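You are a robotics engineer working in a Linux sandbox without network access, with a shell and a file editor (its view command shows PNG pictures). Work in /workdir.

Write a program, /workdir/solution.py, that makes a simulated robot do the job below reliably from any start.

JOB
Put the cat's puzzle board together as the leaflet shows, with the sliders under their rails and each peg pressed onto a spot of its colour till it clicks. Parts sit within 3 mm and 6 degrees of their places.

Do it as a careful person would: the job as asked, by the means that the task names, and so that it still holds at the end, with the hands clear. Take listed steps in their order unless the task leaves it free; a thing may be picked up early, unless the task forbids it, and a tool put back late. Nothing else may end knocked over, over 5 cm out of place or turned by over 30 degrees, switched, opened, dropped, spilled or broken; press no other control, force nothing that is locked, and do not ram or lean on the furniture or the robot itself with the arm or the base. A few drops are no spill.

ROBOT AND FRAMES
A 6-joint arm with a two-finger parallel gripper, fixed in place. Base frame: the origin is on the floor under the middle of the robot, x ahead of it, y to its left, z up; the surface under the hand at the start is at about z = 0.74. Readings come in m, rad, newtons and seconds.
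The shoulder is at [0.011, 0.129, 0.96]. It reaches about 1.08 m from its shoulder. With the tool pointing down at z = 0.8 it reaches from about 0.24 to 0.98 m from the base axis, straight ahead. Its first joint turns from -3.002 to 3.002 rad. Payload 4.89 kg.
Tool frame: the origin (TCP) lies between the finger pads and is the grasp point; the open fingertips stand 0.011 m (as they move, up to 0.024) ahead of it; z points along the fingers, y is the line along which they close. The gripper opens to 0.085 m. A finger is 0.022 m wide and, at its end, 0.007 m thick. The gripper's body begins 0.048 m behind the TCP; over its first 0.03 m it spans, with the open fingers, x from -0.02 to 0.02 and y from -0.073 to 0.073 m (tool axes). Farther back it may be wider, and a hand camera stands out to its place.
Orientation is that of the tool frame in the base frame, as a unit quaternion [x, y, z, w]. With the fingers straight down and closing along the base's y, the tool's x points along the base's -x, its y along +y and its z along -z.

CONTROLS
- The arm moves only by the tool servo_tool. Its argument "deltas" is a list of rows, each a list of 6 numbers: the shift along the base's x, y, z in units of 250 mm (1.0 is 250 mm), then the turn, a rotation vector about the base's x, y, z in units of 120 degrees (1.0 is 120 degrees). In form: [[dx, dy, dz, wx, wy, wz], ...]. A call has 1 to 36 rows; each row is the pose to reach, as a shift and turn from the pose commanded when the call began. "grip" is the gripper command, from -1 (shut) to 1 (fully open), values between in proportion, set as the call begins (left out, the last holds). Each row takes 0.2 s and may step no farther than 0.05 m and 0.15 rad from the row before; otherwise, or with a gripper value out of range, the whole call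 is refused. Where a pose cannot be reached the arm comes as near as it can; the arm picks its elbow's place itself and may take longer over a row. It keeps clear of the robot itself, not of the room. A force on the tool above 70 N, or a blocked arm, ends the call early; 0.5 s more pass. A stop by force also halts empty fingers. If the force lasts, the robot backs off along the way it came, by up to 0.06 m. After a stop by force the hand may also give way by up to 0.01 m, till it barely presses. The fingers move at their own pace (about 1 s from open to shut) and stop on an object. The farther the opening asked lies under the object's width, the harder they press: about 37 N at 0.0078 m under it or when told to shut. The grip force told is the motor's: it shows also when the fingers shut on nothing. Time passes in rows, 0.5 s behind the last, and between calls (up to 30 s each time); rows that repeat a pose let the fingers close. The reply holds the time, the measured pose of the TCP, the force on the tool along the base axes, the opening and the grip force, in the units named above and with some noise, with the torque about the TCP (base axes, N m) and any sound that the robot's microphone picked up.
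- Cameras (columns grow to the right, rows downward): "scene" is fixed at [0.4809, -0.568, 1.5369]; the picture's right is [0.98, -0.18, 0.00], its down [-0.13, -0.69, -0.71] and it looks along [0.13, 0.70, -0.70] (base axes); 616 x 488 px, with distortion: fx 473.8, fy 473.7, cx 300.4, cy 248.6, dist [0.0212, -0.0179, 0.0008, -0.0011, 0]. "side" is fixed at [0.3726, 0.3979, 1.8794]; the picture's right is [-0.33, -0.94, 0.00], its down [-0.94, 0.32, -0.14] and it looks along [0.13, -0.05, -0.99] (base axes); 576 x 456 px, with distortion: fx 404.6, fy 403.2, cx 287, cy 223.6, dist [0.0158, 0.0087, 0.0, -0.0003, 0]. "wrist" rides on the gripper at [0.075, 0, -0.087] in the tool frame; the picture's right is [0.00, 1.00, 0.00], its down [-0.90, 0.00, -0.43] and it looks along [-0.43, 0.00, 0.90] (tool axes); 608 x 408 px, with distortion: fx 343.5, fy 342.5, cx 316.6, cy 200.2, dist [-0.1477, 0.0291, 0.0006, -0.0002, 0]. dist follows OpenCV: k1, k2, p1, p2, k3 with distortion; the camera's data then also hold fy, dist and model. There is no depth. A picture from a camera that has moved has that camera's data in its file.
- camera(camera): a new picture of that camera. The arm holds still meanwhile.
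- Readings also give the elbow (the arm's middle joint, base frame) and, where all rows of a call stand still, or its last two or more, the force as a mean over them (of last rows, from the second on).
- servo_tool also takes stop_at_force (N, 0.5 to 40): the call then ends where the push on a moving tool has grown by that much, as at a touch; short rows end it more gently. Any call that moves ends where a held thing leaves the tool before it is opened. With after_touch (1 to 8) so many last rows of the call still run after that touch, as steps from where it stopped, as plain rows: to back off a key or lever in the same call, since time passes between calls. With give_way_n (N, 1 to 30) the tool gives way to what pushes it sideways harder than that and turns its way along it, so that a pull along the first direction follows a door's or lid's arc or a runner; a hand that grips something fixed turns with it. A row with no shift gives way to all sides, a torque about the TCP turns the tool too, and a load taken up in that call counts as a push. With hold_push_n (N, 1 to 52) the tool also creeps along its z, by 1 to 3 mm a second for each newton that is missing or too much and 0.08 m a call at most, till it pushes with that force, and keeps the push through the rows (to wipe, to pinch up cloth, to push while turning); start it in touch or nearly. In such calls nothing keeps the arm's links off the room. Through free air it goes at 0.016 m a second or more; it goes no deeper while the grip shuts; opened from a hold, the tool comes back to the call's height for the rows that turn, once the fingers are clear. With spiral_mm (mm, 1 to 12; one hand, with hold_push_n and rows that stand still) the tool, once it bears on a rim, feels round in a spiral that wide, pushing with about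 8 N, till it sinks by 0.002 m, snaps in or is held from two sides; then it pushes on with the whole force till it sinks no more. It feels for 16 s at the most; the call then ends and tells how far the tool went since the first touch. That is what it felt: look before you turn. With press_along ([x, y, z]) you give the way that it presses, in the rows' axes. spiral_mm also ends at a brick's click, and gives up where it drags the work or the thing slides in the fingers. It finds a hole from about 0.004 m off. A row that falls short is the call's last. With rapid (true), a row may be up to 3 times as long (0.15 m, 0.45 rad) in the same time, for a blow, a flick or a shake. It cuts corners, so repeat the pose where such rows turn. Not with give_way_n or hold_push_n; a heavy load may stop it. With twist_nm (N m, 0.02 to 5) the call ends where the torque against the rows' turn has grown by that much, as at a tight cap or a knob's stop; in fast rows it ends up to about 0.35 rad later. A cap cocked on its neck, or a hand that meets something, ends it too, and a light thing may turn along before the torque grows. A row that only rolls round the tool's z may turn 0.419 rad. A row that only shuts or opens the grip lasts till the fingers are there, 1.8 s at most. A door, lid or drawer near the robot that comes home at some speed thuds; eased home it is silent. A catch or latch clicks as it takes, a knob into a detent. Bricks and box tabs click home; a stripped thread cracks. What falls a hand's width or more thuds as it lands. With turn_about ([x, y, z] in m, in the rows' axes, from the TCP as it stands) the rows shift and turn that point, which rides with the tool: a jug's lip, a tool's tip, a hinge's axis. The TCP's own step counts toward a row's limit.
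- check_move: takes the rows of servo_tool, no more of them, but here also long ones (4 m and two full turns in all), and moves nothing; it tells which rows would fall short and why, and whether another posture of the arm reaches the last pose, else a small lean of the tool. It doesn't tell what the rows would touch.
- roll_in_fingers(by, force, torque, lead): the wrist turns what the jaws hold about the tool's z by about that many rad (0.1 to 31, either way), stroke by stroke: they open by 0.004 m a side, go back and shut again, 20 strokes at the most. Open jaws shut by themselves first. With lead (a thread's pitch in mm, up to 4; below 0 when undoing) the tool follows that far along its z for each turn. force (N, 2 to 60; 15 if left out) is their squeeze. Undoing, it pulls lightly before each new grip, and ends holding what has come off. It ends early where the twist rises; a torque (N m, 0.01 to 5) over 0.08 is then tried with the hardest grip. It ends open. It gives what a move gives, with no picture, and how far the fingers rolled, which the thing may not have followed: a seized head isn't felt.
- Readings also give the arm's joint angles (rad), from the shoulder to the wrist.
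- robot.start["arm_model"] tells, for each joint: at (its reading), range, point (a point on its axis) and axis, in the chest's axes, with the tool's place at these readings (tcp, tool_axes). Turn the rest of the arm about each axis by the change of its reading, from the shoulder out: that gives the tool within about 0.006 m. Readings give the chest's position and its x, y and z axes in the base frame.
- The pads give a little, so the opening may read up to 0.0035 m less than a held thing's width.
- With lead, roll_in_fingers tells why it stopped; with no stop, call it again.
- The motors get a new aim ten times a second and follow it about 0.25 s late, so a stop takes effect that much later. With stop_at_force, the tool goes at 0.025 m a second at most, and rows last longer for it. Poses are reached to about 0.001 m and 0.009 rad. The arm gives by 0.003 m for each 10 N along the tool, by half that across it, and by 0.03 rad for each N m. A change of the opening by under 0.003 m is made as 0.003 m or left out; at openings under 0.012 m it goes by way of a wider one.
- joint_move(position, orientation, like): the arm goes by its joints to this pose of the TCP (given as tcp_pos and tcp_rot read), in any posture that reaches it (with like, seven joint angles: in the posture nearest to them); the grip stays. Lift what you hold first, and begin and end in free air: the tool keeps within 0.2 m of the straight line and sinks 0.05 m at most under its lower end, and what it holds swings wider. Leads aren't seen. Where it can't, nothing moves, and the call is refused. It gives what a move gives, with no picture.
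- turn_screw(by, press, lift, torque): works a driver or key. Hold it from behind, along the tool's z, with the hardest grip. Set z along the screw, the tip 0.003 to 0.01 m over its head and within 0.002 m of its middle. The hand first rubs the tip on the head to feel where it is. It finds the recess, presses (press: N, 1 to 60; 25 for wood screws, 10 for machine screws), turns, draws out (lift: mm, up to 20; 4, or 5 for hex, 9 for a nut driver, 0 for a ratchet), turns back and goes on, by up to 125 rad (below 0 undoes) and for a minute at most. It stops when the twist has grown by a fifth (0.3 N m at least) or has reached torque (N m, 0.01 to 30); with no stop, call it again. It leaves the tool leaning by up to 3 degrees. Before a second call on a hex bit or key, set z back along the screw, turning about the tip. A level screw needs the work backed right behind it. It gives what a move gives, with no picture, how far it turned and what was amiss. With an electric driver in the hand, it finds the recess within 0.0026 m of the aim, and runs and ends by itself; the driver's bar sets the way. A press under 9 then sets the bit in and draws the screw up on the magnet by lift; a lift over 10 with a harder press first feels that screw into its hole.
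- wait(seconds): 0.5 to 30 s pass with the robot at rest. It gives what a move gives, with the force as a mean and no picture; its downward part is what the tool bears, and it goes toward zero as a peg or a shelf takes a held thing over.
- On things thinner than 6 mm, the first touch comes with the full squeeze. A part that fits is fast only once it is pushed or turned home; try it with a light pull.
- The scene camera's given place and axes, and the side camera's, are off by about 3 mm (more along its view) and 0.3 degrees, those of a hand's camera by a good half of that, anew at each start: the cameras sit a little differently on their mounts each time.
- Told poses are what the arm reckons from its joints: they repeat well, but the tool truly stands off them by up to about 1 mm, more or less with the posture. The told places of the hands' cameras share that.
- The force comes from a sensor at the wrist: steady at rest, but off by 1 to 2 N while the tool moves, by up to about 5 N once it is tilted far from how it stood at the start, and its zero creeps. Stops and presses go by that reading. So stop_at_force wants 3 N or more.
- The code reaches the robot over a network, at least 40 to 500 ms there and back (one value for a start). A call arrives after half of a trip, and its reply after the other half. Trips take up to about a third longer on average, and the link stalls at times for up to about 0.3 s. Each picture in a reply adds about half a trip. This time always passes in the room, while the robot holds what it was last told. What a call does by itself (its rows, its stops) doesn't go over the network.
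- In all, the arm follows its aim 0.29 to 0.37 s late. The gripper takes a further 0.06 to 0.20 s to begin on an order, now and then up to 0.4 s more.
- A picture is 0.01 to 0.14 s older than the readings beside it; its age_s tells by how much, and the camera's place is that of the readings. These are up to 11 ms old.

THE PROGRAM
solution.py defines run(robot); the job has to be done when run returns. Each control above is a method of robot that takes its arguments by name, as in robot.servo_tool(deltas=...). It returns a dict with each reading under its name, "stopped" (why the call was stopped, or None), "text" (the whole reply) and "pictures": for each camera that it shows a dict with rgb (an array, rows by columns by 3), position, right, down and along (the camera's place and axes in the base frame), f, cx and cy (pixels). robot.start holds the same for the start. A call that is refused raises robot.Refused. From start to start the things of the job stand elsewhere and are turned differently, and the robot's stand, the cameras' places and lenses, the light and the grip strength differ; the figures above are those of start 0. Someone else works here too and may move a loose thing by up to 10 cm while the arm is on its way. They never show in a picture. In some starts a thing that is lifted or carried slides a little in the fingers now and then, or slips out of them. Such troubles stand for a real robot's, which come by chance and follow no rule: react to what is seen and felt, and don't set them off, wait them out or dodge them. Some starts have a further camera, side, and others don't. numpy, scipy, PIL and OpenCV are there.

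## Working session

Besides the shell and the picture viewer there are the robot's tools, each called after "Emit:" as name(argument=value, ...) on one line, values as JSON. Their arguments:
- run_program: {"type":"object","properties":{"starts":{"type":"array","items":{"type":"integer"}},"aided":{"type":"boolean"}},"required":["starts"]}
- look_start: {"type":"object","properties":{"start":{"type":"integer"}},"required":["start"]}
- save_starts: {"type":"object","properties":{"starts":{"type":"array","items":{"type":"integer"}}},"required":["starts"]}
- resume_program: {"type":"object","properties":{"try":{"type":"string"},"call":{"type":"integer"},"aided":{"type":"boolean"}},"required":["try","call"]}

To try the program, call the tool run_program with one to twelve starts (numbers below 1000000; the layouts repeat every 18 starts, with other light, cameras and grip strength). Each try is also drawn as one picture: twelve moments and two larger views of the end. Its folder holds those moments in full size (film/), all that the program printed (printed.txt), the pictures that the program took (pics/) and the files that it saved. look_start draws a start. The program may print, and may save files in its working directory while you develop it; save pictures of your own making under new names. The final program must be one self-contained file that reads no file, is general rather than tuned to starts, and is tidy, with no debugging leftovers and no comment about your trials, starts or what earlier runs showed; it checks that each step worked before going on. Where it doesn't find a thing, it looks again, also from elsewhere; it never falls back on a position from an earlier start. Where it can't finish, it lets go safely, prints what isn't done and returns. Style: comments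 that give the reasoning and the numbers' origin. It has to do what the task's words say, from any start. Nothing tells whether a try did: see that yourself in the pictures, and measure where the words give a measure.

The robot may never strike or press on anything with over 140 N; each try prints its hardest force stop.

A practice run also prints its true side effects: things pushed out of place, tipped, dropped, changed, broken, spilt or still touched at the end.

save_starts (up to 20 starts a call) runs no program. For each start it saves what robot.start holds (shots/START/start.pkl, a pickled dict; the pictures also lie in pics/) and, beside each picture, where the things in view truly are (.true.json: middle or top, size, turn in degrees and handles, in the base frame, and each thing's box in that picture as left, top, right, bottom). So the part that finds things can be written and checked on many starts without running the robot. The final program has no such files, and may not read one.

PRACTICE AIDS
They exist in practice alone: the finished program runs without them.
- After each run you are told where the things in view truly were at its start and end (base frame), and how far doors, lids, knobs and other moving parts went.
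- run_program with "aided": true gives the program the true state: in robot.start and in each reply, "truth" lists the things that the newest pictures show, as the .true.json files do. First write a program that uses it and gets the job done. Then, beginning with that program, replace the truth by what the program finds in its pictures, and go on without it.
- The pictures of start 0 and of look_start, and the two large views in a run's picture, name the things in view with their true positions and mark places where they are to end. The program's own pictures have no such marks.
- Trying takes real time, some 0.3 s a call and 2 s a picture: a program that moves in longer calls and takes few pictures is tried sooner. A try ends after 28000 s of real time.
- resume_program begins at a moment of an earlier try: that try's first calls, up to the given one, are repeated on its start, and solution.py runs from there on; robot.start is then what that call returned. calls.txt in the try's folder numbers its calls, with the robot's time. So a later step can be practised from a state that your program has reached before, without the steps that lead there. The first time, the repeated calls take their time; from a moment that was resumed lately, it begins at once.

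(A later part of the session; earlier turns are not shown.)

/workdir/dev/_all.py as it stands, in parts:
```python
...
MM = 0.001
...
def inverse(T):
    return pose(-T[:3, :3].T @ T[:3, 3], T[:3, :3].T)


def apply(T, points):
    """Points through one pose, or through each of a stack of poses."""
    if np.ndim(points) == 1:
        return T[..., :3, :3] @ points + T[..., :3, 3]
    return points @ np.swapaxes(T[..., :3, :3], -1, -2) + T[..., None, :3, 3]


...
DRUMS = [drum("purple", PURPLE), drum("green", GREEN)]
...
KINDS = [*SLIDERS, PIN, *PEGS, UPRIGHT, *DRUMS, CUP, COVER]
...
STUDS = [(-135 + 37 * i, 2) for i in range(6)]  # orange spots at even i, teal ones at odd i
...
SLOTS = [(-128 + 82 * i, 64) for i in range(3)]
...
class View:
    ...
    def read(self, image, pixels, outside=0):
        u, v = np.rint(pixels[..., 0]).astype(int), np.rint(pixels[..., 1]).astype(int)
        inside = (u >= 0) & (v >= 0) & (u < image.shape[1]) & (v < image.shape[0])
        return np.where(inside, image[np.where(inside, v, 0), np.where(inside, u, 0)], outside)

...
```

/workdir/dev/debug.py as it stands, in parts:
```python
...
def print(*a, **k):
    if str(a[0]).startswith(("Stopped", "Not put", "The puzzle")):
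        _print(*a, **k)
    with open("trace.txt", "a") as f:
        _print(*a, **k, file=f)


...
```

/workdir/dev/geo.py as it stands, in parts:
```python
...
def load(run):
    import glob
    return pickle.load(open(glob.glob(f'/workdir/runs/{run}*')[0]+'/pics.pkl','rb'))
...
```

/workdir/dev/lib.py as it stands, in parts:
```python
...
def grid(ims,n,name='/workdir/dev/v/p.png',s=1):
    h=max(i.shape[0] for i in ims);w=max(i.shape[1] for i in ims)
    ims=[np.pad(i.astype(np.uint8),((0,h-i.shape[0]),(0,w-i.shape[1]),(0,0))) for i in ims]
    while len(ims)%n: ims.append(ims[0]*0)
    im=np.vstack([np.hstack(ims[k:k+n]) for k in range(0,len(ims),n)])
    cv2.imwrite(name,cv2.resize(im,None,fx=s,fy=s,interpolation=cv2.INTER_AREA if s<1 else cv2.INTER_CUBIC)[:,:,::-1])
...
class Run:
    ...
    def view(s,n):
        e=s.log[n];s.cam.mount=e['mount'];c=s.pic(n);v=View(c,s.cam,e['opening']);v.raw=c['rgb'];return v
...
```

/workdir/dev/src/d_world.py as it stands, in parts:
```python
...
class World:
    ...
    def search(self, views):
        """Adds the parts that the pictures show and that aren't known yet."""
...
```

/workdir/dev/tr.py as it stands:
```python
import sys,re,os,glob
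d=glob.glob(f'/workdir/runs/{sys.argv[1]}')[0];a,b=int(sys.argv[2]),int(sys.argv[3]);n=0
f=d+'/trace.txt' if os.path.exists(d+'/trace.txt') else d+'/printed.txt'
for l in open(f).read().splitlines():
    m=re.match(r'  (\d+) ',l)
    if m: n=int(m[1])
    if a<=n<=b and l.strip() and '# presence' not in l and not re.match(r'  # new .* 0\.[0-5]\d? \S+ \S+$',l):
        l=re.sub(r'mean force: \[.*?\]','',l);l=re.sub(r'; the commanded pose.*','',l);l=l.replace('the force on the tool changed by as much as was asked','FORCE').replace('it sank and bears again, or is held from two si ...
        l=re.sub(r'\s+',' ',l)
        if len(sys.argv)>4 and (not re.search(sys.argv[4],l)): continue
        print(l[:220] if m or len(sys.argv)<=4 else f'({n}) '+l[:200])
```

```bash
cd /workdir/dev; python tr.py 009_start10 545 572; python - <<'E'
from lib import *
R=Run('009_start10')
ns=[n for n in sorted(R.log) if 545<=n<=572];print(ns)
grid([R.view(n).raw for n in ns],2)
for n in ns:
    print(n,[ (t['name'],t['centre'],t.get('tilt'),t.get('turn',t.get('yaw'))) for t in R.log[n]['truth'] if 'purple' in t['name']])
E
```

```text
 545 picture
 546 t=1032.0 rows 15 {grip: 1.0} p=[848.7 -29.5 874.3] F=[-0.8, -0.6, 0.9] o=85.2/0.2 
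 547 picture
 # board d=[-0.4 1.9 0. ] r=[0. 0. 0.4] 0.99 312.0
 # judge upright d=[-0.2 -0.2 -0. ] r=[0. 0. 0.] 0.85 -0.04
== purple drum t=1032.0 call 547 cost 2.1 w 44 tilt 0>0 last True at [725. 227. 740.]
 548 t=1038.8 rows 22 {grip: 1.0} p=[796.6 78.8 864.2] F=[-0.6, -0.5, 0.6] o=85.2/0.0 
 549 t=1044.0 rows 22 {grip: 1.0} p=[744. 187.6 853. ] F=[-0.9, -0.4, 0.5] o=85.2/0.0 
 550 t=1046.7 rows 9 {grip: 1.0} p=[725.1 226.9 851. ] F=[-0.6, -0.3, 0.4] o=85.2/0.0 
 551 picture
 # pick purple drum d=[ 0.5 -0.9 0. ] r=[0. 0. 0.6]
 552 t=1048.7 rows 1 {grip: 0.27} p=[725.1 226.9 851. ] F=[-0.5, -0.2, 0.5] o=54.0/0.1 
 553 t=1050.1 rows 2 p=[725.1 226.9 793. ] F=[-0.9, -0.2, 0.7] o=54.0/0.1 
 554 t=1051.5 rows 3 {saf: 7} p=[725.6 226.1 779.4] F=[-0.6, -0.2, 0.4] o=54.0/0.2 
 555 t=1053.7 rows 1 {grip: -1.0} p=[725.7 226.1 784.1] F=[-3.6, -1.1, 10.0] o=40.4/43.2 
 556 t=1054.9 rows 2 p=[725. 226.1 829.6] F=[-1.1, -0.1, -0.1] o=40.4/43.3 
 557 t=1056.0 rows 1 p=[726.3 226.6 834.5] F=[-1.0, -0.4, -0.1] o=40.4/42.5 
 558 t=1061.2 rows 22 p=[812.2 76.8 909.4] F=[-1.0, 0.3, -0.1] o=40.0/40.8 
 559 t=1064.3 rows 11 p=[852.3 8.7 913.5] F=[-0.9, 0.1, 0.0] o=40.0/40.5 
 560 t=1065.5 rows 2 p=[852.1 8.8 910.5] F=[-0.8, -0.4, 0.5] o=40.0/40.9 
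 561 picture
 # TRUE held purple drum d=[-1.1 0.6 0.5] in tool [ 0.6 -1.1 -0.5] tilt 11 for 0
 # board d=[0.1 0.3 0. ] r=[0. 0. 0.1] 1.0 45.0
 562 t=1067.0 rows 1 p=[851.7 9.9 909.5] F=[-0.9, -0.4, 0.5] o=40.0/41.3 
 563 t=1069.7 rows 15 {saf: 6} p=[852.8 10. 874.5] F=[-1.1, 0.1, 0.8] o=40.0/40.7 row 10: FORCE
 # touch d=[ 0.5 0.4 29.4] r=[ 0. -0. 0.]
 564 t=1084.0 rows 10 {hold_push_n: 10, spiral_mm: 3} p=[853.5 2.4 831.6] F=[-0.7, -1.2, 1.5] o=38.0/41.2 | went: [0.0, -0.0074, -0.0429] | row 10: SANK
 # pushed -13.5
 565 t=1085.4 rows 1 {grip: 0.18} p=[853.5 2.4 831.6] F=[-0.8, -0.2, 0.8] o=49.6/0.1 
 566 t=1086.7 rows 2 p=[853.5 2.3 856.6] F=[-0.6, 0.1, 0.6] o=49.6/0.2 
 567 t=1087.7 rows 1 p=[853.4 2.5 867.6] F=[-1.1, 0.2, 0.6] o=49.6/0.1 
 568 t=1089.8 rows 6 {grip: 1.0} p=[848.4 15.3 904.9] F=[-0.8, -0.5, 0.0] o=85.2/0.1 
 569 picture
 570 t=1094.1 rows 15 {grip: 1.0} p=[847.8 3.5 904.7] F=[-0.7, 0.3, 1.2] o=85.2/0.0 
 571 picture
 # board d=[-0.2 -0.2 0. ] r=[ 0. 0. -0.1] 0.99 220.0
 # judge purple drum d=[ 5.6 8.9 -1.7] r=[26.9 -0. 0. ] 0.23 -3.79
== green drum t=1094.1 call 571 cost 1.0 w 44 tilt 20>20 last True at [987. 317. 740.]
 572 t=1098.0 rows 10 {grip: 1.0} p=[964.5 301.2 854.3] F=[0.3, -0.4, 0.2] o=85.2/0.0 
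[545, 547, 551, 561, 569, 571]
545 [('purple treat drum', [0.725, 0.226, 0.759], 0, -20.0)]
547 [('purple treat drum', [0.725, 0.226, 0.759], 0, -20.0)]
551 [('purple treat drum', [0.725, 0.226, 0.759], 0, -20.0)]
561 [('purple treat drum', [0.851, 0.009, 0.886], 11, 91.0)]
569 [('purple treat drum', [0.853, 0.009, 0.803], 62, 90.0)]
571 [('purple treat drum', [0.853, 0.009, 0.803], 62, 90.0)]
```

View /workdir/dev/v/p.png

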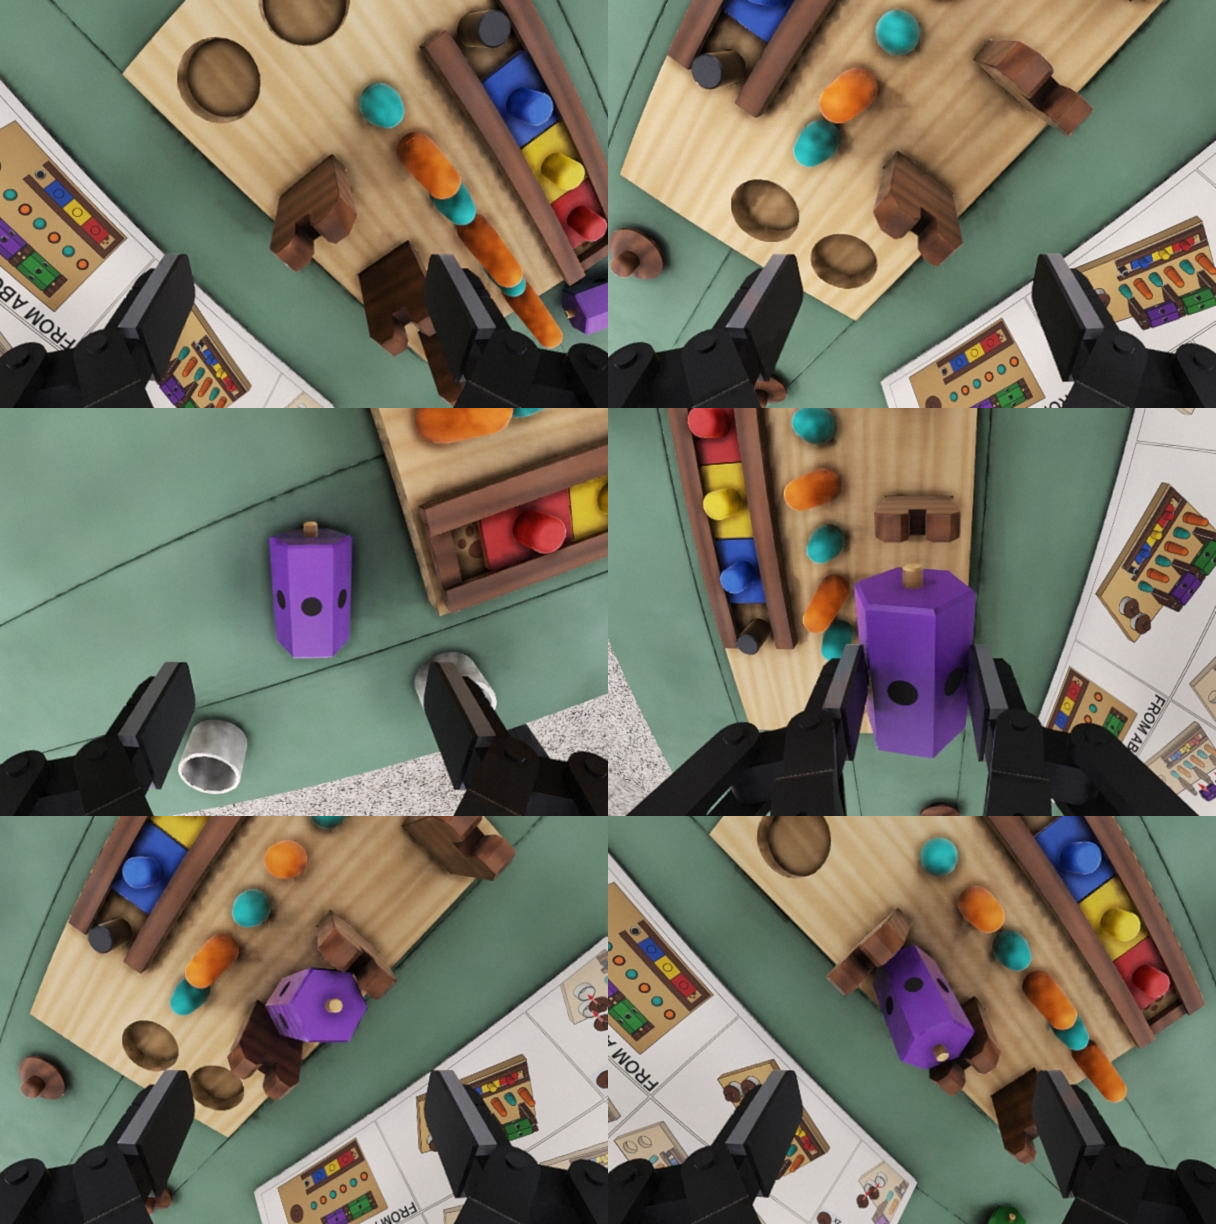

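```bash
cd /workdir/dev; python - <<'E'
import re,glob
for d in sorted(glob.glob('/workdir/runs/00[89]_start*')):
    try: L=open(d+'/trace.txt').read().splitlines()
    except: L=open(d+'/printed.txt').read().splitlines()
    cur=''
    out=[]
    for l in L:
        if l.startswith('=='): 
            cur=l
            if 'drum' in l: out.append('\n'+d.split('/')[-1]+' '+l[3:9]+' '+re.search(r'call \d+',l)[0]+' '+re.search(r'tilt \S+ last \S',l)[0])
        elif 'drum' in cur:
            if 'TRUE held' in l: out.append(l.split('in tool')[1])
            elif '# touch' in l or '# pushed' in l: out.append(l.strip()[2:].split(' r=')[0])
            elif 'grip\': -1' in l: out.append(re.search(r'o=[\d.]+',l)[0])
    print(' '.join(out))
E
python - <<'E'
from lib import *
for s in ('009_start10','009_start11','009_start0','009_start2'):
    L=pickle.load(open(f'/workdir/runs/{s}/log.pkl','rb'))
    e=[e for e in L if e['held'] and KINDS[e['held'][0]] in DRUMS][0]
    print(s,e['n'],[(t['name'][:8],t['centre'],t['tilt']) for t in e['truth'] if 'upright' in t['name'] or 'board' in t['name']])
print(e['truth'][0])
E
```

```text
008_start0 purple call 517 tilt 0>0 last T o=43.7  [ 0.7  0.1 -0. ] tilt 0 for 0 touch  d=[ 0.2  0.1 -0.5] 
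008_start0 green  call 536 tilt 0>0 last T o=43.7  [ 0.2 -0.3 -0.1] tilt 1 for 0 touch  d=[ 0.3 -0.3 -0.3]

008_start1 purple call 600 tilt 40>20 last F o=78.7  [-1.4 -0.2  1.2] tilt 60 for 120 
008_start1 purple call 613 tilt 0>0 last T o=43.7  [-0.1 -0.5  0.4] tilt 60 for 0 touch  d=[-0.  -0.4 -0.7] 
008_start1 green  call 633 tilt 20>20 last F o=78.7  [-0.7  0.8  0.3] tilt 0 for 120 
008_start1 green  call 647 tilt 0>0 last T o=43.7  [-0.4 -0.1 -0.2] tilt 0 for 0 touch  d=[-0.   0.1 -0.5]



008_start15 purple call 612 tilt 0>0 last T o=43.7  [-0.9  0.   0.2] tilt 0 for 0 touch  d=[ 0.2  0.3 -0.4] 
008_start15 green  call 632 tilt 0>0 last T o=43.7  [-0.4 -0.7  0.1] tilt 0 for 0 touch  d=[ 0.6  0.1 -0.4]

008_start3 purple call 512 tilt 0>0 last T o=43.7  [0.7 0.1 0.3] tilt 0 for 0 touch  d=[ 0.2 -0.1 -0.4] 
008_start3 green  call 532 tilt 0>0 last T o=43.7  [ 0.9 -0.1 -0.2] tilt 0 for 0 touch  d=[ 0.5 -0.4 -0.8]


008_start7 purple call 484 tilt 10>10 last F o=78.7  [ 0.4  0.2 -0.2] tilt 0 for 120 
008_start7 purple call 497 tilt 0>0 last T o=43.7  [0.1 0.4 0.3] tilt 0 for 0 touch  d=[ 0.4 -0.4 -0.7] 
008_start7 green  call 517 tilt 0>0 last T o=43.7  [-0.2 -0.1 -1.1] tilt 5 for 0 touch  d=[ 0.4 -0.2 -1.8]


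008_start9 purple call 485 tilt 0>0 last T o=43.7  [ 0.8  0.1 -0. ] tilt 0 for 0 touch  d=[ 0.3 -0.  -0.6] 
008_start9 green  call 504 tilt 0>0 last T o=43.7  [-0.6  0.3  0.3] tilt 0 for 0 touch  d=[ 0.3  0.3 -0.9]

009_start0 purple call 563 tilt 0>0 last T o=43.7  [ 0.7  0.5 -0.5] tilt 0 for 0 touch  d=[ 0.4 -0.2 -0.6] 
009_start0 green  call 583 tilt 0>0 last T o=43.7  [ 0.5  0.3 -0.2] tilt 0 for 0 touch  d=[ 0.5  0.3 -0.7]

009_start10 purple call 547 tilt 0>0 last T o=40.4  [ 0.6 -1.1 -0.5] tilt 11 for 0 touch  d=[ 0.5  0.4 29.4] pushed -13.5 
009_start10 green  call 571 tilt 20>20 last T o=44.0  [ 0.6 -0.1  0.1] tilt 0 for 0 touch  d=[ 0.5 -0.2 -0.5]

009_start11 purple call 501 tilt 0>0 last T o=43.7  [ 1.1 -0.1  0.4] tilt 0 for 0 touch  d=[ 0.   0.3 30.4] pushed 12.2 
009_start11 green  call 525 tilt 0>0 last T o=43.7  [ 1.5  0.3 -0.1] tilt 0 for 0 touch  d=[ 0.7 -0.2 30.4] pushed 18.6 
009_start11 purple call 662 tilt 10>10 last T o=43.7  [ 0.8 -0.7  0.4] tilt 0 for 0 touch  d=[ 0.4  0.1 31.2] pushed 22.4



009_start14 purple call 500 tilt 0>0 last T o=43.5  [-0.4 -0.4 -0.1] tilt 0 for 0 touch  d=[ 0.4  0.1 -0.6] 
009_start14 green  call 520 tilt 0>0 last T o=43.5 
009_start14 green  call 542 tilt 0>0 last F o=78.9  [-0.1 -0.1 -0.3] tilt 0 for 0 
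009_start14 green  call 556 tilt 0>0 last T o=43.5  [-0.3 -0.4  0.2] tilt 0 for 0 touch  d=[ 0.7 -0.2 -0.4]

009_start16 purple call 458 tilt 0>0 last T o=43.5  [-0.4 -0.3 -0.3] tilt 0 for 0 touch  d=[-0.1 -0.4 -0.5] 
009_start16 green  call 478 tilt 0>0 last T o=43.5  [-0.4 -0.  -0.2] tilt 0 for 0 touch  d=[ 1.1  0.4 -0.5]

009_start2 purple call 571 tilt 0>0 last T o=43.5  [ 0.2 -0.   1.5] tilt 1 for 0 touch  d=[0.4 0.3 0.4] 
009_start2 green  call 591 tilt 0>0 last T o=43.5  [-0.9  0.3  0.4] tilt 1 for 0 touch  d=[ 0.8 -0.2 -0.6]

009_start4 purple call 456 tilt 0>0 last T o=43.6  [ 1.2  0.3 -0.2] tilt 0 for 0 touch  d=[ 0.4  0.1 -0.5] 
009_start4 green  call 476 tilt 0>0 last T o=43.6  [ 0.8 -0.3 -0. ] tilt 0 for 0 touch  d=[ 0.4  0.  -0.6]

009_start5 purple call 477 tilt 40>40 last F o=44.1  [-1.6 -0.9  1.4] tilt 0 for 180 
009_start5 purple call 492 tilt 0>0 last T o=43.5  [ 2.  -0.1  0.5] tilt 0 for 0 touch  d=[ 0.2  0.1 -0.6] 
009_start5 green  call 513 tilt 0>0 last T o=43.5  [ 1.1 -0.4  0.3] tilt 1 for 0 touch  d=[-0.3  0.1 -0.1]

009_start6 purple call 500 tilt 0>0 last T o=43.7  [0.1 0.2 0.2] tilt 0 for 0 touch  d=[-0.2 -0.4 -0.1] 
009_start6 green  call 520 tilt 0>0 last T o=43.7  [-1.2  0.6  0.5] tilt 0 for 0 touch  d=[-0.2  0.3 -0.7]

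009_start8 purple call 498 tilt 0>0 last T o=43.7  [-0.1  0.3  0.5] tilt 0 for 0 touch  d=[ 0.  -0.1 -0.3] 
009_start8 green  call 519 tilt 0>0 last T o=43.7  [ 0.6 -0.  -0. ] tilt 0 for 0 touch  d=[ 0.4  0.5 -0.5]
009_start10 561 [('puzzle b', [0.788, 0.003, 0.758], 0), ('notched ', [0.851, 0.131, 0.789], 0), ('notched ', [0.851, 0.049, 0.789], 0), ('notched ', [0.853, -0.033, 0.789], 0)]
009_start11 515 [('puzzle b', [0.84, 0.05, 0.758], 0), ('notched ', [0.903, 0.178, 0.789], 0), ('notched ', [0.905, 0.014, 0.789], 0), ('notched ', [0.904, 0.096, 0.789], 0)]
009_start0 574 [('puzzle b', [0.754, 0.276, 0.758], 0), ('notched ', [0.702, 0.143, 0.789], 0), ('notched ', [0.687, 0.306, 0.789], 0), ('notched ', [0.694, 0.224, 0.789], 0)]
009_start2 582 [('puzzle b', [0.822, 0.055, 0.758], 0), ('notched ', [0.885, 0.017, 0.789], 0), ('notched ', [0.891, 0.181, 0.789], 0), ('notched ', [0.888, 0.099, 0.789], 0)]
{'name': 'puzzle board', 'centre': [0.822, 0.055, 0.758], 'size': [0.32, 0.2, 0.035], 'yaw': -92.0, 'tilt': 0, 'foot_top_z': [0.74, 0.775]}
```

```bash
cd /workdir/dev; python tr.py 009_start11 500 550 | cut -c1-170; python - <<'E'
from lib import *
R=Run('009_start11')
ns=[n for n in sorted(R.log) if 500<=n<=550];print(ns)
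grid([R.view(n).raw for n in ns if n>501][:8],3,s=0.8)
E
```

```text
 500 t=877.6 rows 15 {grip: 1.0} p=[900.4 20.8 873.8] F=[0.0, 0.3, -0.2] o=85.1/0.1 
 501 picture
 # board d=[ 0.8 -0.3 0. ] r=[0. 0. 0.2] 0.98 309.0
 # judge upright d=[-0.1 -0.6 0. ] r=[0. 0. 0.] 0.82 0.01
== purple drum t=877.6 call 501 cost 0.1 w 44 tilt 0>0 last True at [858. 418. 740.]
 502 t=883.4 rows 22 {grip: 1.0} p=[871.4 294. 856.6] F=[-0.2, -0.1, 0.6] o=85.1/0.1 
 503 t=886.3 rows 11 {grip: 1.0} p=[856.9 417.6 850.9] F=[-0.2, 0.5, 0.4] o=85.1/0.0 
 504 t=887.4 rows 2 p=[857.7 417.8 840.6] F=[0.0, 0.7, 0.2] o=85.1/0.0 
 505 picture
 # pick purple drum d=[-0.2 0.4 0. ] r=[ 0. 0. -0.]
 506 t=889.3 rows 1 {grip: 0.27} p=[857.7 417.8 840.8] F=[-0.1, 0.8, 0.2] o=54.3/0.0 
 507 t=890.7 rows 2 p=[857.8 417.9 791.9] F=[0.0, 0.4, 0.5] o=54.3/0.1 
 508 t=892.4 rows 5 {saf: 7} p=[857.8 417.7 771.2] F=[0.0, 0.8, 0.7] o=54.3/0.1 
 509 t=894.3 rows 1 {grip: -1.0} p=[857.9 417.7 771.5] F=[-0.3, 0.7, 0.7] o=43.7/36.6 
 510 t=895.5 rows 2 p=[857.5 417.6 803.3] F=[0.0, 0.9, -0.2] o=43.7/36.0 
 511 t=900.6 rows 22 p=[881.2 236.9 883.7] F=[-0.4, 0.8, -0.2] o=43.7/36.1 
 512 t=905.7 rows 22 p=[905.2 56.8 903.5] F=[0.1, 0.8, 0.1] o=43.7/36.1 
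 513 t=906.6 rows 1 p=[905.2 57. 903.7] F=[-0.2, 1.0, 0.2] o=43.7/36.0 
 514 t=907.8 rows 2 p=[905.1 57.2 897.8] F=[0.1, 0.8, 0.1] o=43.7/35.8 
 515 picture
 # TRUE held purple drum d=[-0.1 1.1 -0.4] in tool [ 1.1 -0.1 0.4] tilt 0 for 0
 # board d=[-0. 0.3 0. ] r=[0. 0. 0.1] 1.0 43.0
 516 t=909.1 rows 1 p=[905.3 57.3 897.7] F=[-0.2, 0.6, -0.2] o=43.7/36.8 
 517 t=911.7 rows 16 {saf: 6} p=[905.3 57.5 862.9] F=[-0.1, 0.6, 0.2] o=43.7/36.2 row 10: FORCE
 # touch d=[ 0. 0.3 30.4] r=[ 0. -0. -0.]
 518 t=929.0 rows 10 {hold_push_n: 10, spiral_mm: 3} p=[904.8 53.7 844.7] F=[0.2, 0.2, 7.1] o=43.7/36.9 | went: [-0.0009, -0.0032, -0.0176]
 # pushed 12.2
 519 t=930.8 rows 1 {grip: 0.31} p=[904.8 53.6 844.8] F=[0.2, -0.4, 0.4] o=56.0/0.1 
 520 t=932.0 rows 2 p=[904.3 53.9 865.2] F=[-0.1, -0.4, 0.0] o=56.0/0.1 
 521 t=932.9 rows 1 p=[904.7 53.4 869.3] F=[-0.3, -0.6, -0.1] o=56.0/0.0 
 522 t=935.3 rows 8 {grip: 1.0} p=[900.6 62.5 904.4] F=[0.0, 0.4, 0.0] o=85.1/0.0 
 523 picture
 524 t=939.2 rows 15 {grip: 1.0} p=[900.7 51. 905.4] F=[-0.2, 1.1, 0.4] o=85.1/0.0 
 525 picture
 # board d=[ 0.2 -0.2 0. ] r=[ 0. 0. -0.1] 0.99 220.0
 # judge purple drum d=[-0.6 1.5 11.1] r=[ 2.4 -0. 0. ] 0.25 11.08
== green drum t=939.2 call 525 cost 0.1 w 44 tilt 0>0 last True at [716. 353. 740.]
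 526 t=942.8 rows 10 {grip: 1.0} p=[715.6 352.7 851.2] F=[-0.3, 0.3, 0.3] o=85.1/0.1 
 527 t=943.9 rows 2 p=[715.6 352.8 841.5] F=[0.2, 0.6, 0.7] o=85.1/0.0 
 528 picture
 # pick green drum d=[0. 0.4 0. ] r=[0. 0. 0.1]
 529 t=945.5 rows 1 {grip: 0.27} p=[715.6 352.8 841.5] F=[0.1, 0.1, 0.8] o=54.0/0.1 
 530 t=946.6 rows 2 p=[716.7 353.7 791. ] F=[0.0, 0.5, 0.4] o=54.0/0.0 
 531 t=948.3 rows 5 {saf: 7} p=[716.2 352.9 771.8] F=[0.2, 0.6, 0.7] o=54.0/0.1 
 532 t=950.4 rows 1 {grip: -1.0} p=[716.1 352.9 771.9] F=[0.2, 0.4, 0.6] o=43.7/35.9 
 533 t=951.6 rows 2 p=[715.6 353. 804.2] F=[-0.3, 0.8, -0.3] o=43.7/35.9 
 534 t=956.7 rows 22 p=[820.1 235.5 873.4] F=[-0.2, 0.6, 0.0] o=43.7/36.3 
 535 t=961.2 rows 19 p=[904.7 138.9 905.3] F=[-0.1, 0.4, -0.2] o=43.7/36.2 
 536 t=962.3 rows 2 p=[904.7 138.9 897.7] F=[-0.1, 0.6, 0.2] o=43.7/36.1 
 537 picture
 # TRUE held green drum d=[0.3 1.5 0.1] in tool [ 1.5 0.3 -0.1] tilt 0 for 0
 # board d=[-0.3 0.4 0. ] r=[ 0. 0. -0.] 1.0 108.0
 538 t=963.5 rows 1 p=[904.7 138.9 897.8] F=[-0.3, 0.7, 0.3] o=43.7/35.8 
 539 t=966.1 rows 15 {saf: 6} p=[905.1 139.1 863.3] F=[-0.5, 0.7, 0.2] o=43.7/35.8 row 10: FORCE
 # touch d=[ 0.7 -0.2 30.4] r=[ 0. 0. -0.]
 540 t=977.3 rows 10 {hold_push_n: 10, spiral_mm: 3} p=[907.9 136.5 851.5] F=[-1.9, -1.4, 2.3] o=43.7/36.0 | went: [0.0025, -0.0027, -0.0102] | row 10: SANK
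 # pushed 18.6
 541 t=978.6 rows 1 {grip: 0.31} p=[907.8 137.1 851.5] F=[0.0, -0.5, 0.1] o=56.0/0.1 
 542 t=979.7 rows 2 p=[907.7 137.3 876.3] F=[0.0, -0.4, 0.0] o=56.0/0.0 
 543 t=981.7 rows 6 {grip: 1.0} p=[899.6 143.9 904.6] F=[0.1, 0.4, 0.3] o=85.1/0.0 
 544 picture
 545 t=985.6 rows 15 {grip: 1.0} p=[900.4 133.7 904.5] F=[-0.2, 0.5, 0.3] o=85.1/0.0 
 546 picture
 # board d=[ 0.3 -0.4 0. ] r=[0. 0. 0.] 1.0 115.0
 # judge green drum d=[-0.4 2.5 32.7] r=[31.4 -0. -0. ] 0.12 29.86
== cup t=985.6 call 546 cost 0.1 w 46 tilt 0>0 last True at [682. 194. 740.]
 547 t=989.3 rows 9 {grip: 1.0} p=[681.2 194.1 853.1] F=[0.2, 0.2, 0.4] o=85.1/0.0 
 548 picture
 # pick cup d=[ 0.2 -0.1 -0. ] r=[0. 0. 0.]
 549 t=991.1 rows 1 {grip: 0.32} p=[681.4 194. 853.1] F=[0.3, 0.4, 0.6] o=56.0/0.1 
 550 t=992.2 rows 2 p=[681.8 194. 801.8] F=[0.2, 0.3, 0.6] o=56.0/0.2 
[501, 505, 515, 523, 525, 528, 537, 544, 546, 548]
```

View /workdir/dev/v/p.png

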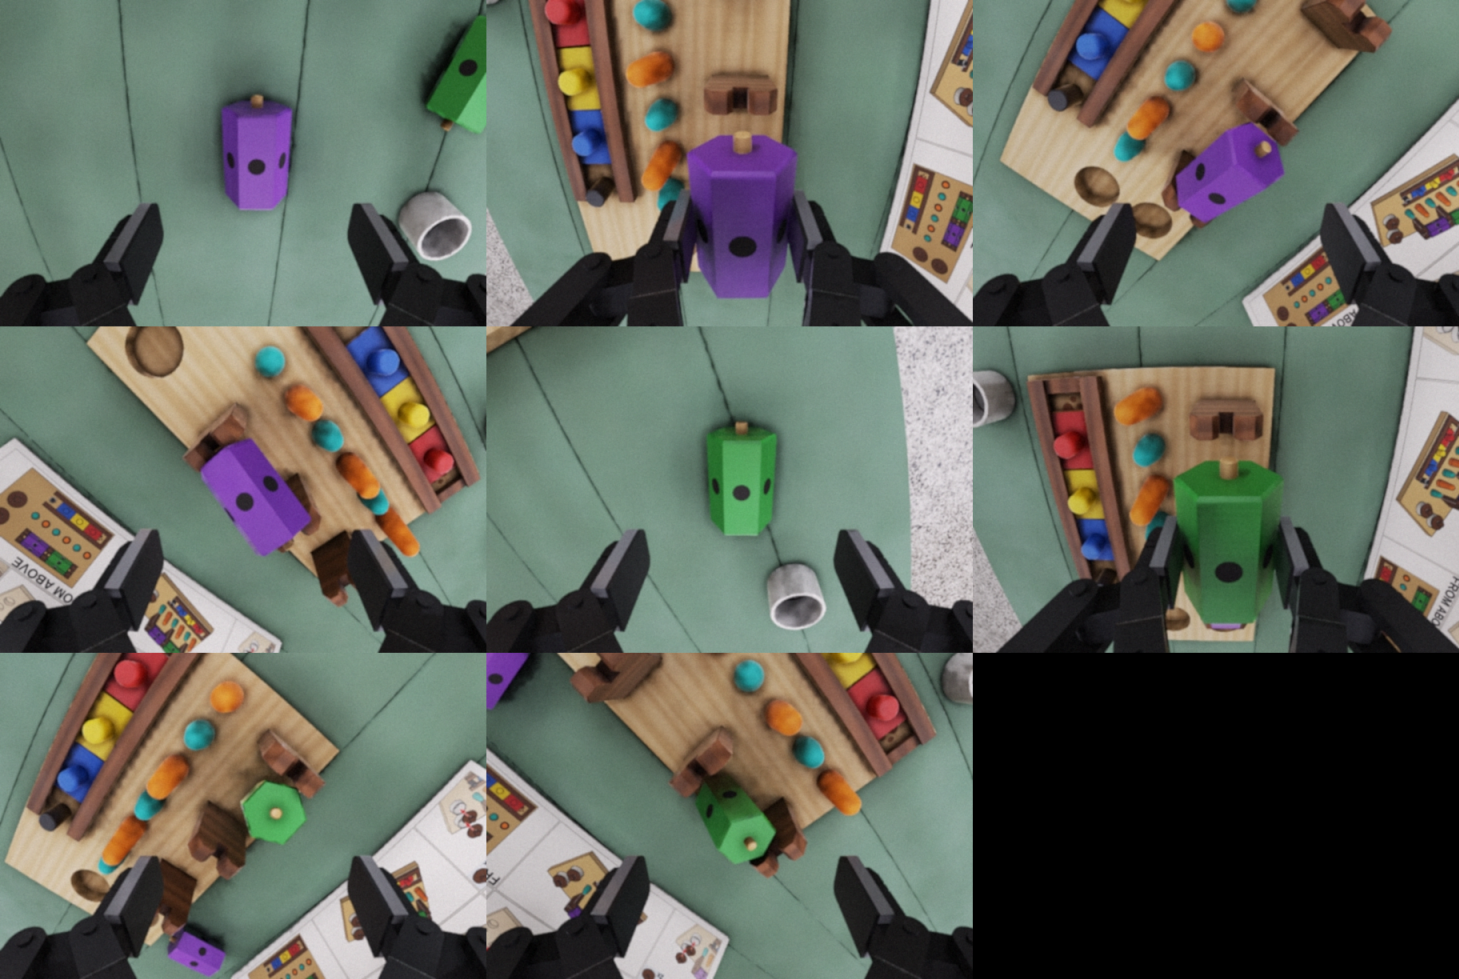

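```bash
cd /workdir/dev; cat > t7.py <<'E'
from lib import *
np.set_printoptions(precision=1)
for d in sorted(glob.glob('/workdir/runs/009_start*')):
    L=pickle.load(open(d+'/log.pkl','rb'))
    for k,e in enumerate(L):
        if e['held'] and KINDS[e['held'][0]] in DRUMS and k+1<len(L):
            B=L[k+1]['board']
            errs=[]
            for t in e['truth']:
                if ('upright' in t['name'] or 'peg' in t['name']):
                    c=apply(inverse(B),np.array(t['centre']))/MM
                    ref=np.array(SLOTS if 'upright' in t['name'] else STUDS)
                    j=np.linalg.norm(ref-c[:2],axis=1).argmin()
                    if np.linalg.norm(ref[j]-c[:2])<6: errs.append(c[:2]-ref[j])
            t=[t for t in e['truth'] if KINDS[e['held'][0]].name.split()[0] in t['name'] and 'drum' in t['name']][0]
            c=apply(inverse(B),np.array(t['centre']))/MM
            if abs(c[1]-64)>8: continue
            j=np.argmin([abs(c[0]+5),abs(c[0]+87)])
            R=json.load(open(Run(d.split('/')[-1]).files[e['n']]+'.json'))
            toolx=-np.array(R['down'])@B[:3,0]
            print(d[-7:],e['n'],'true-est board',np.mean(errs,0),len(errs),'drum - est.seat',c[:2]-[(-5,-87)[j],64],'drum-true seat',c[:2]-[(-5,-87)[j],64]-np.mean(errs,0),'toolx',round(toolx),'mount',e['mount'][:3,3]/MM)
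E
python t7.py
```

```text
_start0 574 true-est board [0.6 0.8] 5 drum - est.seat [-0.7  0.6] drum-true seat [-1.4 -0.1] toolx -1 mount [-0.5  0.5  0.8]
_start0 597 true-est board [0.6 0.6] 5 drum - est.seat [-0.1 -0.3] drum-true seat [-0.8 -0.9] toolx 1 mount [-0.5  0.5  0.8]
start10 561 true-est board [ 0.9 -0.1] 5 drum - est.seat [ 0.2 -1.3] drum-true seat [-0.7 -1.1] toolx -1 mount [ 3.  -1.2 -1. ]
start10 582 true-est board [0.9 0. ] 5 drum - est.seat [-1.1 -0.5] drum-true seat [-2.  -0.5] toolx -1 mount [ 3.  -1.2 -1. ]
start11 515 true-est board [ 1.6 -0.8] 5 drum - est.seat [-1.2 -0.2] drum-true seat [-2.7  0.6] toolx -1 mount [-1.  -0.2 -0.5]
start11 537 true-est board [ 1.5 -0.8] 5 drum - est.seat [-1.1  0.6] drum-true seat [-2.6  1.3] toolx -1 mount [-1.  -0.2 -0.5]
start11 673 true-est board [ 1.  -0.7] 5 drum - est.seat [-0.5 -0.2] drum-true seat [-1.5  0.5] toolx -1 mount [-1.  -0.2 -0.5]
start14 511 true-est board [-0.7 -0.1] 5 drum - est.seat [ 0.7 -0.7] drum-true seat [ 1.4 -0.7] toolx -1 mount [ 0.9 -0.6 -0.8]
start14 568 true-est board [-0.9  0.1] 5 drum - est.seat [-0.6  0.6] drum-true seat [0.3 0.5] toolx 1 mount [ 0.9 -0.6 -0.8]
start16 469 true-est board [1.7 0.5] 5 drum - est.seat [0.7 0.2] drum-true seat [-1.  -0.3] toolx -1 mount [ 1.3  2.5 -1.1]
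start16 489 true-est board [1.4 0.6] 5 drum - est.seat [ 0.3 -0.1] drum-true seat [-1.  -0.7] toolx -1 mount [ 1.3  2.5 -1.1]
_start2 582 true-est board [-0.2  0.5] 5 drum - est.seat [-0.4  0.1] drum-true seat [-0.1 -0.4] toolx -1 mount [ 0.5  0.2 -3.2]
_start2 602 true-est board [-0.4  0.7] 5 drum - est.seat [-0.6  0.1] drum-true seat [-0.2 -0.7] toolx 1 mount [ 0.5  0.2 -3.2]
_start4 467 true-est board [ 0.8 -0.2] 5 drum - est.seat [ 1.2 -0.4] drum-true seat [ 0.4 -0.2] toolx 1 mount [-0.6  2.3  0.7]
_start4 487 true-est board [ 1.  -0.1] 5 drum - est.seat [1.  0.3] drum-true seat [-0.1  0.4] toolx 1 mount [-0.6  2.3  0.7]
_start5 504 true-est board [0.4 0.9] 5 drum - est.seat [1.5 0.4] drum-true seat [ 1.1 -0.5] toolx 1 mount [ 0.6 -0.6 -5.8]
_start5 524 true-est board [0.3 1.1] 5 drum - est.seat [1.2 0.7] drum-true seat [ 0.9 -0.3] toolx 1 mount [ 0.6 -0.6 -5.8]
_start6 511 true-est board [-1.  -0.7] 5 drum - est.seat [0.1 0.6] drum-true seat [1.1 1.3] toolx -1 mount [0.  0.2 1.2]
_start6 531 true-est board [-0.8 -0.6] 5 drum - est.seat [-0.7 -0.2] drum-true seat [0.1 0.4] toolx 1 mount [0.  0.2 1.2]
_start8 510 true-est board [ 0.5 -0.2] 5 drum - est.seat [-0.5  0.7] drum-true seat [-1.1  0.9] toolx -1 mount [2.1 0.5 0.1]
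_start8 530 true-est board [0.6 0.2] 5 drum - est.seat [0.4 0.4] drum-true seat [-0.2  0.2] toolx 1 mount [2.1 0.5 0.1]
```

```bash
cd /workdir/dev; python tr.py 009_start11 0 502 '==|# board|# touch|TRUE|went|survey' | cut -c1-150 | tail -90
```

```text
(74)  # board d=[ 0. -0. 0.] r=[0. 0. 0.1] 1.0 78.0
(75)  # touch [142.2 0. -0.1]
(86)  # board d=[-0.1 0. 0. ] r=[ 0. 0. -0.1] 0.98 492.0
(86) == blue slider t=156.9 call 86 cost 0.2 w 19 tilt 0>0 last True at [ 690. -206. 740.]
(97)  # TRUE held blue slider d=[-0.8 -0.5 0. ] in tool [ 0.5 -0.8 -0. ] tilt 0 for 0
(97)  # board d=[ 0.5 -0.3 0. ] r=[0. 0. 0.] 0.94 126.0
(98)  # touch [92.2 0.5 -0.1]
(108)  # board d=[-0.4 0.5 0. ] r=[ 0. 0. -0.] 1.0 597.0
(108) == stop pin t=190.6 call 108 cost 0.3 w 18 tilt 0>0 last True at [ 633. -137. 740.]
(118)  # TRUE held stop pin d=[-0.6 -0.8 -0.1] in tool [ 0.3 -1. 0.1] tilt 2 for 0
(118)  # board d=[ 0.5 -0.5 0. ] r=[0. 0. 0.1] 0.98 131.0
(120)  # touch d=[-0.2 -0.3 15.9] r=[ 0. -0. -0.]
 121 t=215.6 rows 10 {hold_push_n: 10, spiral_mm: 3} p=[777.1 1.8 800.9] F=[0.0, 0.3, 1.3] o=17.6/37.0 | went: [-0.0002, -0.0004, -0.0165] | row 10: S
(129)  # board d=[-0.6 0.4 0. ] r=[ 0. 0. -0.2] 1.0 462.0
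(129) == teal peg t=226.2 call 129 cost 5.5 w 22 tilt 50>50 last False at [ 858. -375. 753.]
(141)  # TRUE held teal peg d=[ -72. -235.2 -37.3] in tool [-162.6 -130.4 -135.8] tilt 100 for 0
(144) == teal peg t=252.5 call 144 cost 0.2 w 22 tilt 0>0 last True at [ 750. -202. 740.]
(156)  # TRUE held teal peg d=[-165. -585.8 -70.2] in tool [-586.1 -163.9 70.2] tilt 100 for 0
(156)  # board d=[-0.3 -0.5 0. ] r=[0. 0. 0.1] 0.99 107.0
(158)  # touch d=[-0.4 -0.5 9.3] r=[ 0. 0. -0.]
(158)  KEYS [stopped, text, time, tcp_pos, tcp_rot, ft_force, mean force, wrist_torque, opening, finger_force, joint angles, elbow, "joints allow a tu
 159 t=278.1 rows 10 {hold_push_n: 15, spiral_mm: 3} p=[842.1 147.7 789.7] F=[0.0, -0.3, 0.2] o=21.6/36.7 | went: [-0.0004, -0.0005, -0.0077] | heard:
(167)  # board d=[0.4 0.8 0. ] r=[0. 0. 0.] 1.0 474.0
(167) == teal peg t=288.8 call 167 cost 5.5 w 22 tilt 50>50 last False at [ 971. -330. 753.]
(179)  # TRUE held teal peg d=[ -76. -234.9 -37.2] in tool [-161.7 -134.2 -134.8] tilt 100 for 0
(182) == teal peg t=315.6 call 182 cost 0.3 w 22 tilt 0>0 last True at [ 754. -202. 740.]
(194)  # TRUE held teal peg d=[-165. -512.6 -70.1] in tool [ 164.9 -512.7 70.1] tilt 100 for 0
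(194)  # board d=[-0.3 -0.1 0. ] r=[ 0. 0. -0.1] 1.0 237.0
(196)  # touch d=[-0.4 -0.8 6.4] r=[ 0. -0. 0.]
 197 t=346.3 rows 10 {hold_push_n: 15, spiral_mm: 3} p=[843.1 73.2 800.7] F=[-0.1, 0.4, 1.9] o=21.6/36.8 | went: [0.0002, -0.0013, -0.0012] | row 10: 
(207)  # board d=[ 0.2 -0.9 0. ] r=[ 0. 0. -0.] 0.99 598.0
(207) == teal peg t=360.8 call 207 cost 5.7 w 22 tilt 2>0 last False at [ 664. -434. 753.]
(218)  # TRUE held teal peg d=[-0.7 1. 0.1] in tool [ 1. -0.7 -0.1] tilt 100 for 100
(221) == teal peg t=383.9 call 221 cost 3.5 w 22 tilt 50>50 last False at [ 730. -257. 753.]
(233)  # TRUE held teal peg d=[-0.6 0.2 -0.6] in tool [ 0.9 -0.2 -0.1] tilt 0 for 0
(236) == teal peg t=408.9 call 236 cost 0.3 w 22 tilt 0>0 last True at [ 750. -214. 740.]
(248)  # TRUE held teal peg d=[-0.7 -0.9 -0. ] in tool [ 0.4 -1.1 0. ] tilt 0 for 0
(248)  # board d=[ 0.2 -0.3 0. ] r=[ 0. 0. -0.] 1.0 191.0
(250)  # touch d=[-0.2 -0.4 6.2] r=[-0. 0. -0.]
 251 t=439.1 rows 10 {hold_push_n: 15, spiral_mm: 3} p=[844.2 0.3 800.6] F=[-1.4, 0.7, 2.6] o=22.1/36.4 | went: [0.0012, 0.0006, -0.0013] | row 10: SA
(261)  # board d=[0.7 0.8 0. ] r=[0. 0. 0.2] 1.0 588.0
(261) == orange peg t=452.8 call 261 cost 3.0 w 22 tilt 44>50 last False at [ 690. -100. 752.]
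(272)  # TRUE held orange peg d=[328.5 217.1 -48.7] in tool [-150.4 352.3 -103.5] tilt 94 for 0
(275) == orange peg t=479.5 call 275 cost 0.1 w 21 tilt 0>0 last True at [ 682. -178. 740.]
(288)  # TRUE held orange peg d=[ 166.2 -146.8 -81.9] in tool [ 44.6 -217.2 81.9] tilt 94 for 0
(288)  # board d=[-0.1 0.2 0. ] r=[0. 0. 0.1] 0.98 129.0
(290)  # touch d=[-0.6 -0.5 9.5] r=[ 0. 0. -0.]
 291 t=516.3 rows 10 {hold_push_n: 15, spiral_mm: 3} p=[840.9 187.1 808.7] F=[0.8, 0.3, 1.0] o=21.3/36.9 | went: [-0.0021, 0.0011, -0.0026] | row 10: 
(301)  # board d=[-1.2 0.1 0. ] r=[0. 0. 0.3] 1.0 363.0
(301) == orange peg t=529.4 call 301 cost 6.1 w 58 tilt 16>0 last False at [1011. 10. 752.]
(312)  # TRUE held orange peg d=[-0.1 0.5 0.5] in tool [ 0.4 0.3 -0.5] tilt 93 for 94
(315) == orange peg t=550.8 call 315 cost 3.0 w 22 tilt 44>50 last False at [ 734. -222. 752.]
(326)  # board d=[ 0.1 -0.1 0. ] r=[0. 0. 0.] 1.0 905.0
(332) == orange peg t=581.7 call 332 cost 3.0 w 22 tilt 44>50 last False at [ 729. -216. 752.]
(343)  # TRUE held orange peg d=[-0. -0.1 -2.5] in tool [ 1.8 -0.1 1.6] tilt 0 for 0
(346) == orange peg t=605.7 call 346 cost 0.1 w 21 tilt 0>0 last True at [ 750. -202. 740.]
(358)  # TRUE held orange peg d=[ 0.3 -0.4 0.4] in tool [-0.5 0. -0.4] tilt 0 for 0
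(358)  # board d=[ 0.1 -0.3 0. ] r=[ 0. 0. -0.] 0.99 154.0
(360)  # touch d=[-0.2 -0.7 9.4] r=[ 0. 0. -0.]
 361 t=636.1 rows 10 {hold_push_n: 15, spiral_mm: 3} p=[840.8 112.1 808.9] F=[0.3, 0.2, 1.1] o=20.7/37.1 | went: [-0.0013, 0.0011, -0.0042] | row 10: 
(371)  # board d=[0.5 0.5 0. ] r=[ 0. 0. -0.1] 1.0 514.0
(371) == orange peg t=649.5 call 371 cost 5.2 w 22 tilt 4>4 last False at [ 897. -252. 752.]
(382)  # TRUE held orange peg d=[ 88.1 313.1 13.4] in tool [159.6 283.7 -2.3] tilt 0 for 94
(385) == orange peg t=671.3 call 385 cost 3.0 w 22 tilt 44>50 last False at [ 734. -182. 752.]
(397)  # TRUE held orange peg d=[ 92.4 313.2 -6.4] in tool [ 54.1 317.5 -54.5] tilt 0 for 0
(400) == orange peg t=697.6 call 400 cost 0.1 w 21 tilt 0>0 last True at [ 750. -202. 740.]
(412)  # TRUE held orange peg d=[ -1.7 72.7 -38.6] in tool [63.6 35.4 38.6] tilt 0 for 0
(412)  # board d=[-0. -0.1 0. ] r=[0. 0. 0.] 0.98 164.0
(414)  # touch d=[ 0.4 -0. 9.7] r=[-0. 0. 0.]
 415 t=730.5 rows 10 {hold_push_n: 15, spiral_mm: 3} p=[843.3 37.8 809. ] F=[-0.9, 0.1, 1.3] o=20.7/36.6 | went: [0.0, 0.0002, -0.0027] | row 10: SANK
(425)  # board d=[-0.7 -0.1 0. ] r=[ 0. 0. -0.1] 1.0 584.0
(425) == upright t=744.2 call 425 cost 0.1 w 14 tilt 0>0 last True at [704. 271. 740.]
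(435)  # TRUE held upright d=[-2.3 -0.2 -0.3] in tool [ 2.3 -0.2 0.3] tilt 0 for 0
(435)  # board d=[ 0.2 -0. 0. ] r=[0. 0. 0.1] 1.0 144.0
(437)  # touch d=[ 0.8 -0.3 0. ] r=[-0. 0. 0.]
(445)  # board d=[-0. 0.1 0. ] r=[ 0. 0. -0.1] 0.99 194.0
(445) == upright t=776.6 call 445 cost 2.4 w 14 tilt 30>30 last False at [1005. 368. 740.]
(455)  # TRUE held upright d=[-1.7 0.6 -0.3] in tool [ 1.5 -0.8 -0.5] tilt 0 for 0
(458) == upright t=803.0 call 458 cost 0.0 w 14 tilt 0>0 last True at [ 750. -202. 740.]
(470)  # TRUE held upright d=[-1.4 -0.2 -0.3] in tool [ 1.4 -0.2 0.3] tilt 0 for 0
(470)  # board d=[-0.1 0. 0. ] r=[0. 0. 0.] 1.0 176.0
(472)  # touch d=[ 0.1 -0.6 -0.1] r=[-0. -0. 0.]
(480)  # board d=[ 0.1 -0.2 0. ] r=[0. 0. 0.] 1.0 268.0
(480) == upright t=836.1 call 480 cost 0.1 w 14 tilt 0>0 last True at [766. 560. 740.]
(490)  # TRUE held upright d=[-1.1 -0.4 0.1] in tool [ 1.1 -0.4 -0.1] tilt 0 for 0
(490)  # board d=[-0.3 0.2 0. ] r=[ 0. 0. -0.] 0.99 161.0
(492)  # touch d=[ 0.3 0.3 16.9] r=[-0. -0. -0.]
 493 t=866.8 rows 10 {hold_push_n: 10, spiral_mm: 3} p=[906.8 14.8 806.4] F=[1.2, 0.2, 0.6] o=14.0/36.4 | went: [0.0016, -0.0003, 0.0002] | row 10: SA
(501)  # board d=[ 0.8 -0.3 0. ] r=[0. 0. 0.2] 0.98 309.0
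(501) == purple drum t=877.6 call 501 cost 0.1 w 44 tilt 0>0 last True at [858. 418. 740.]
```

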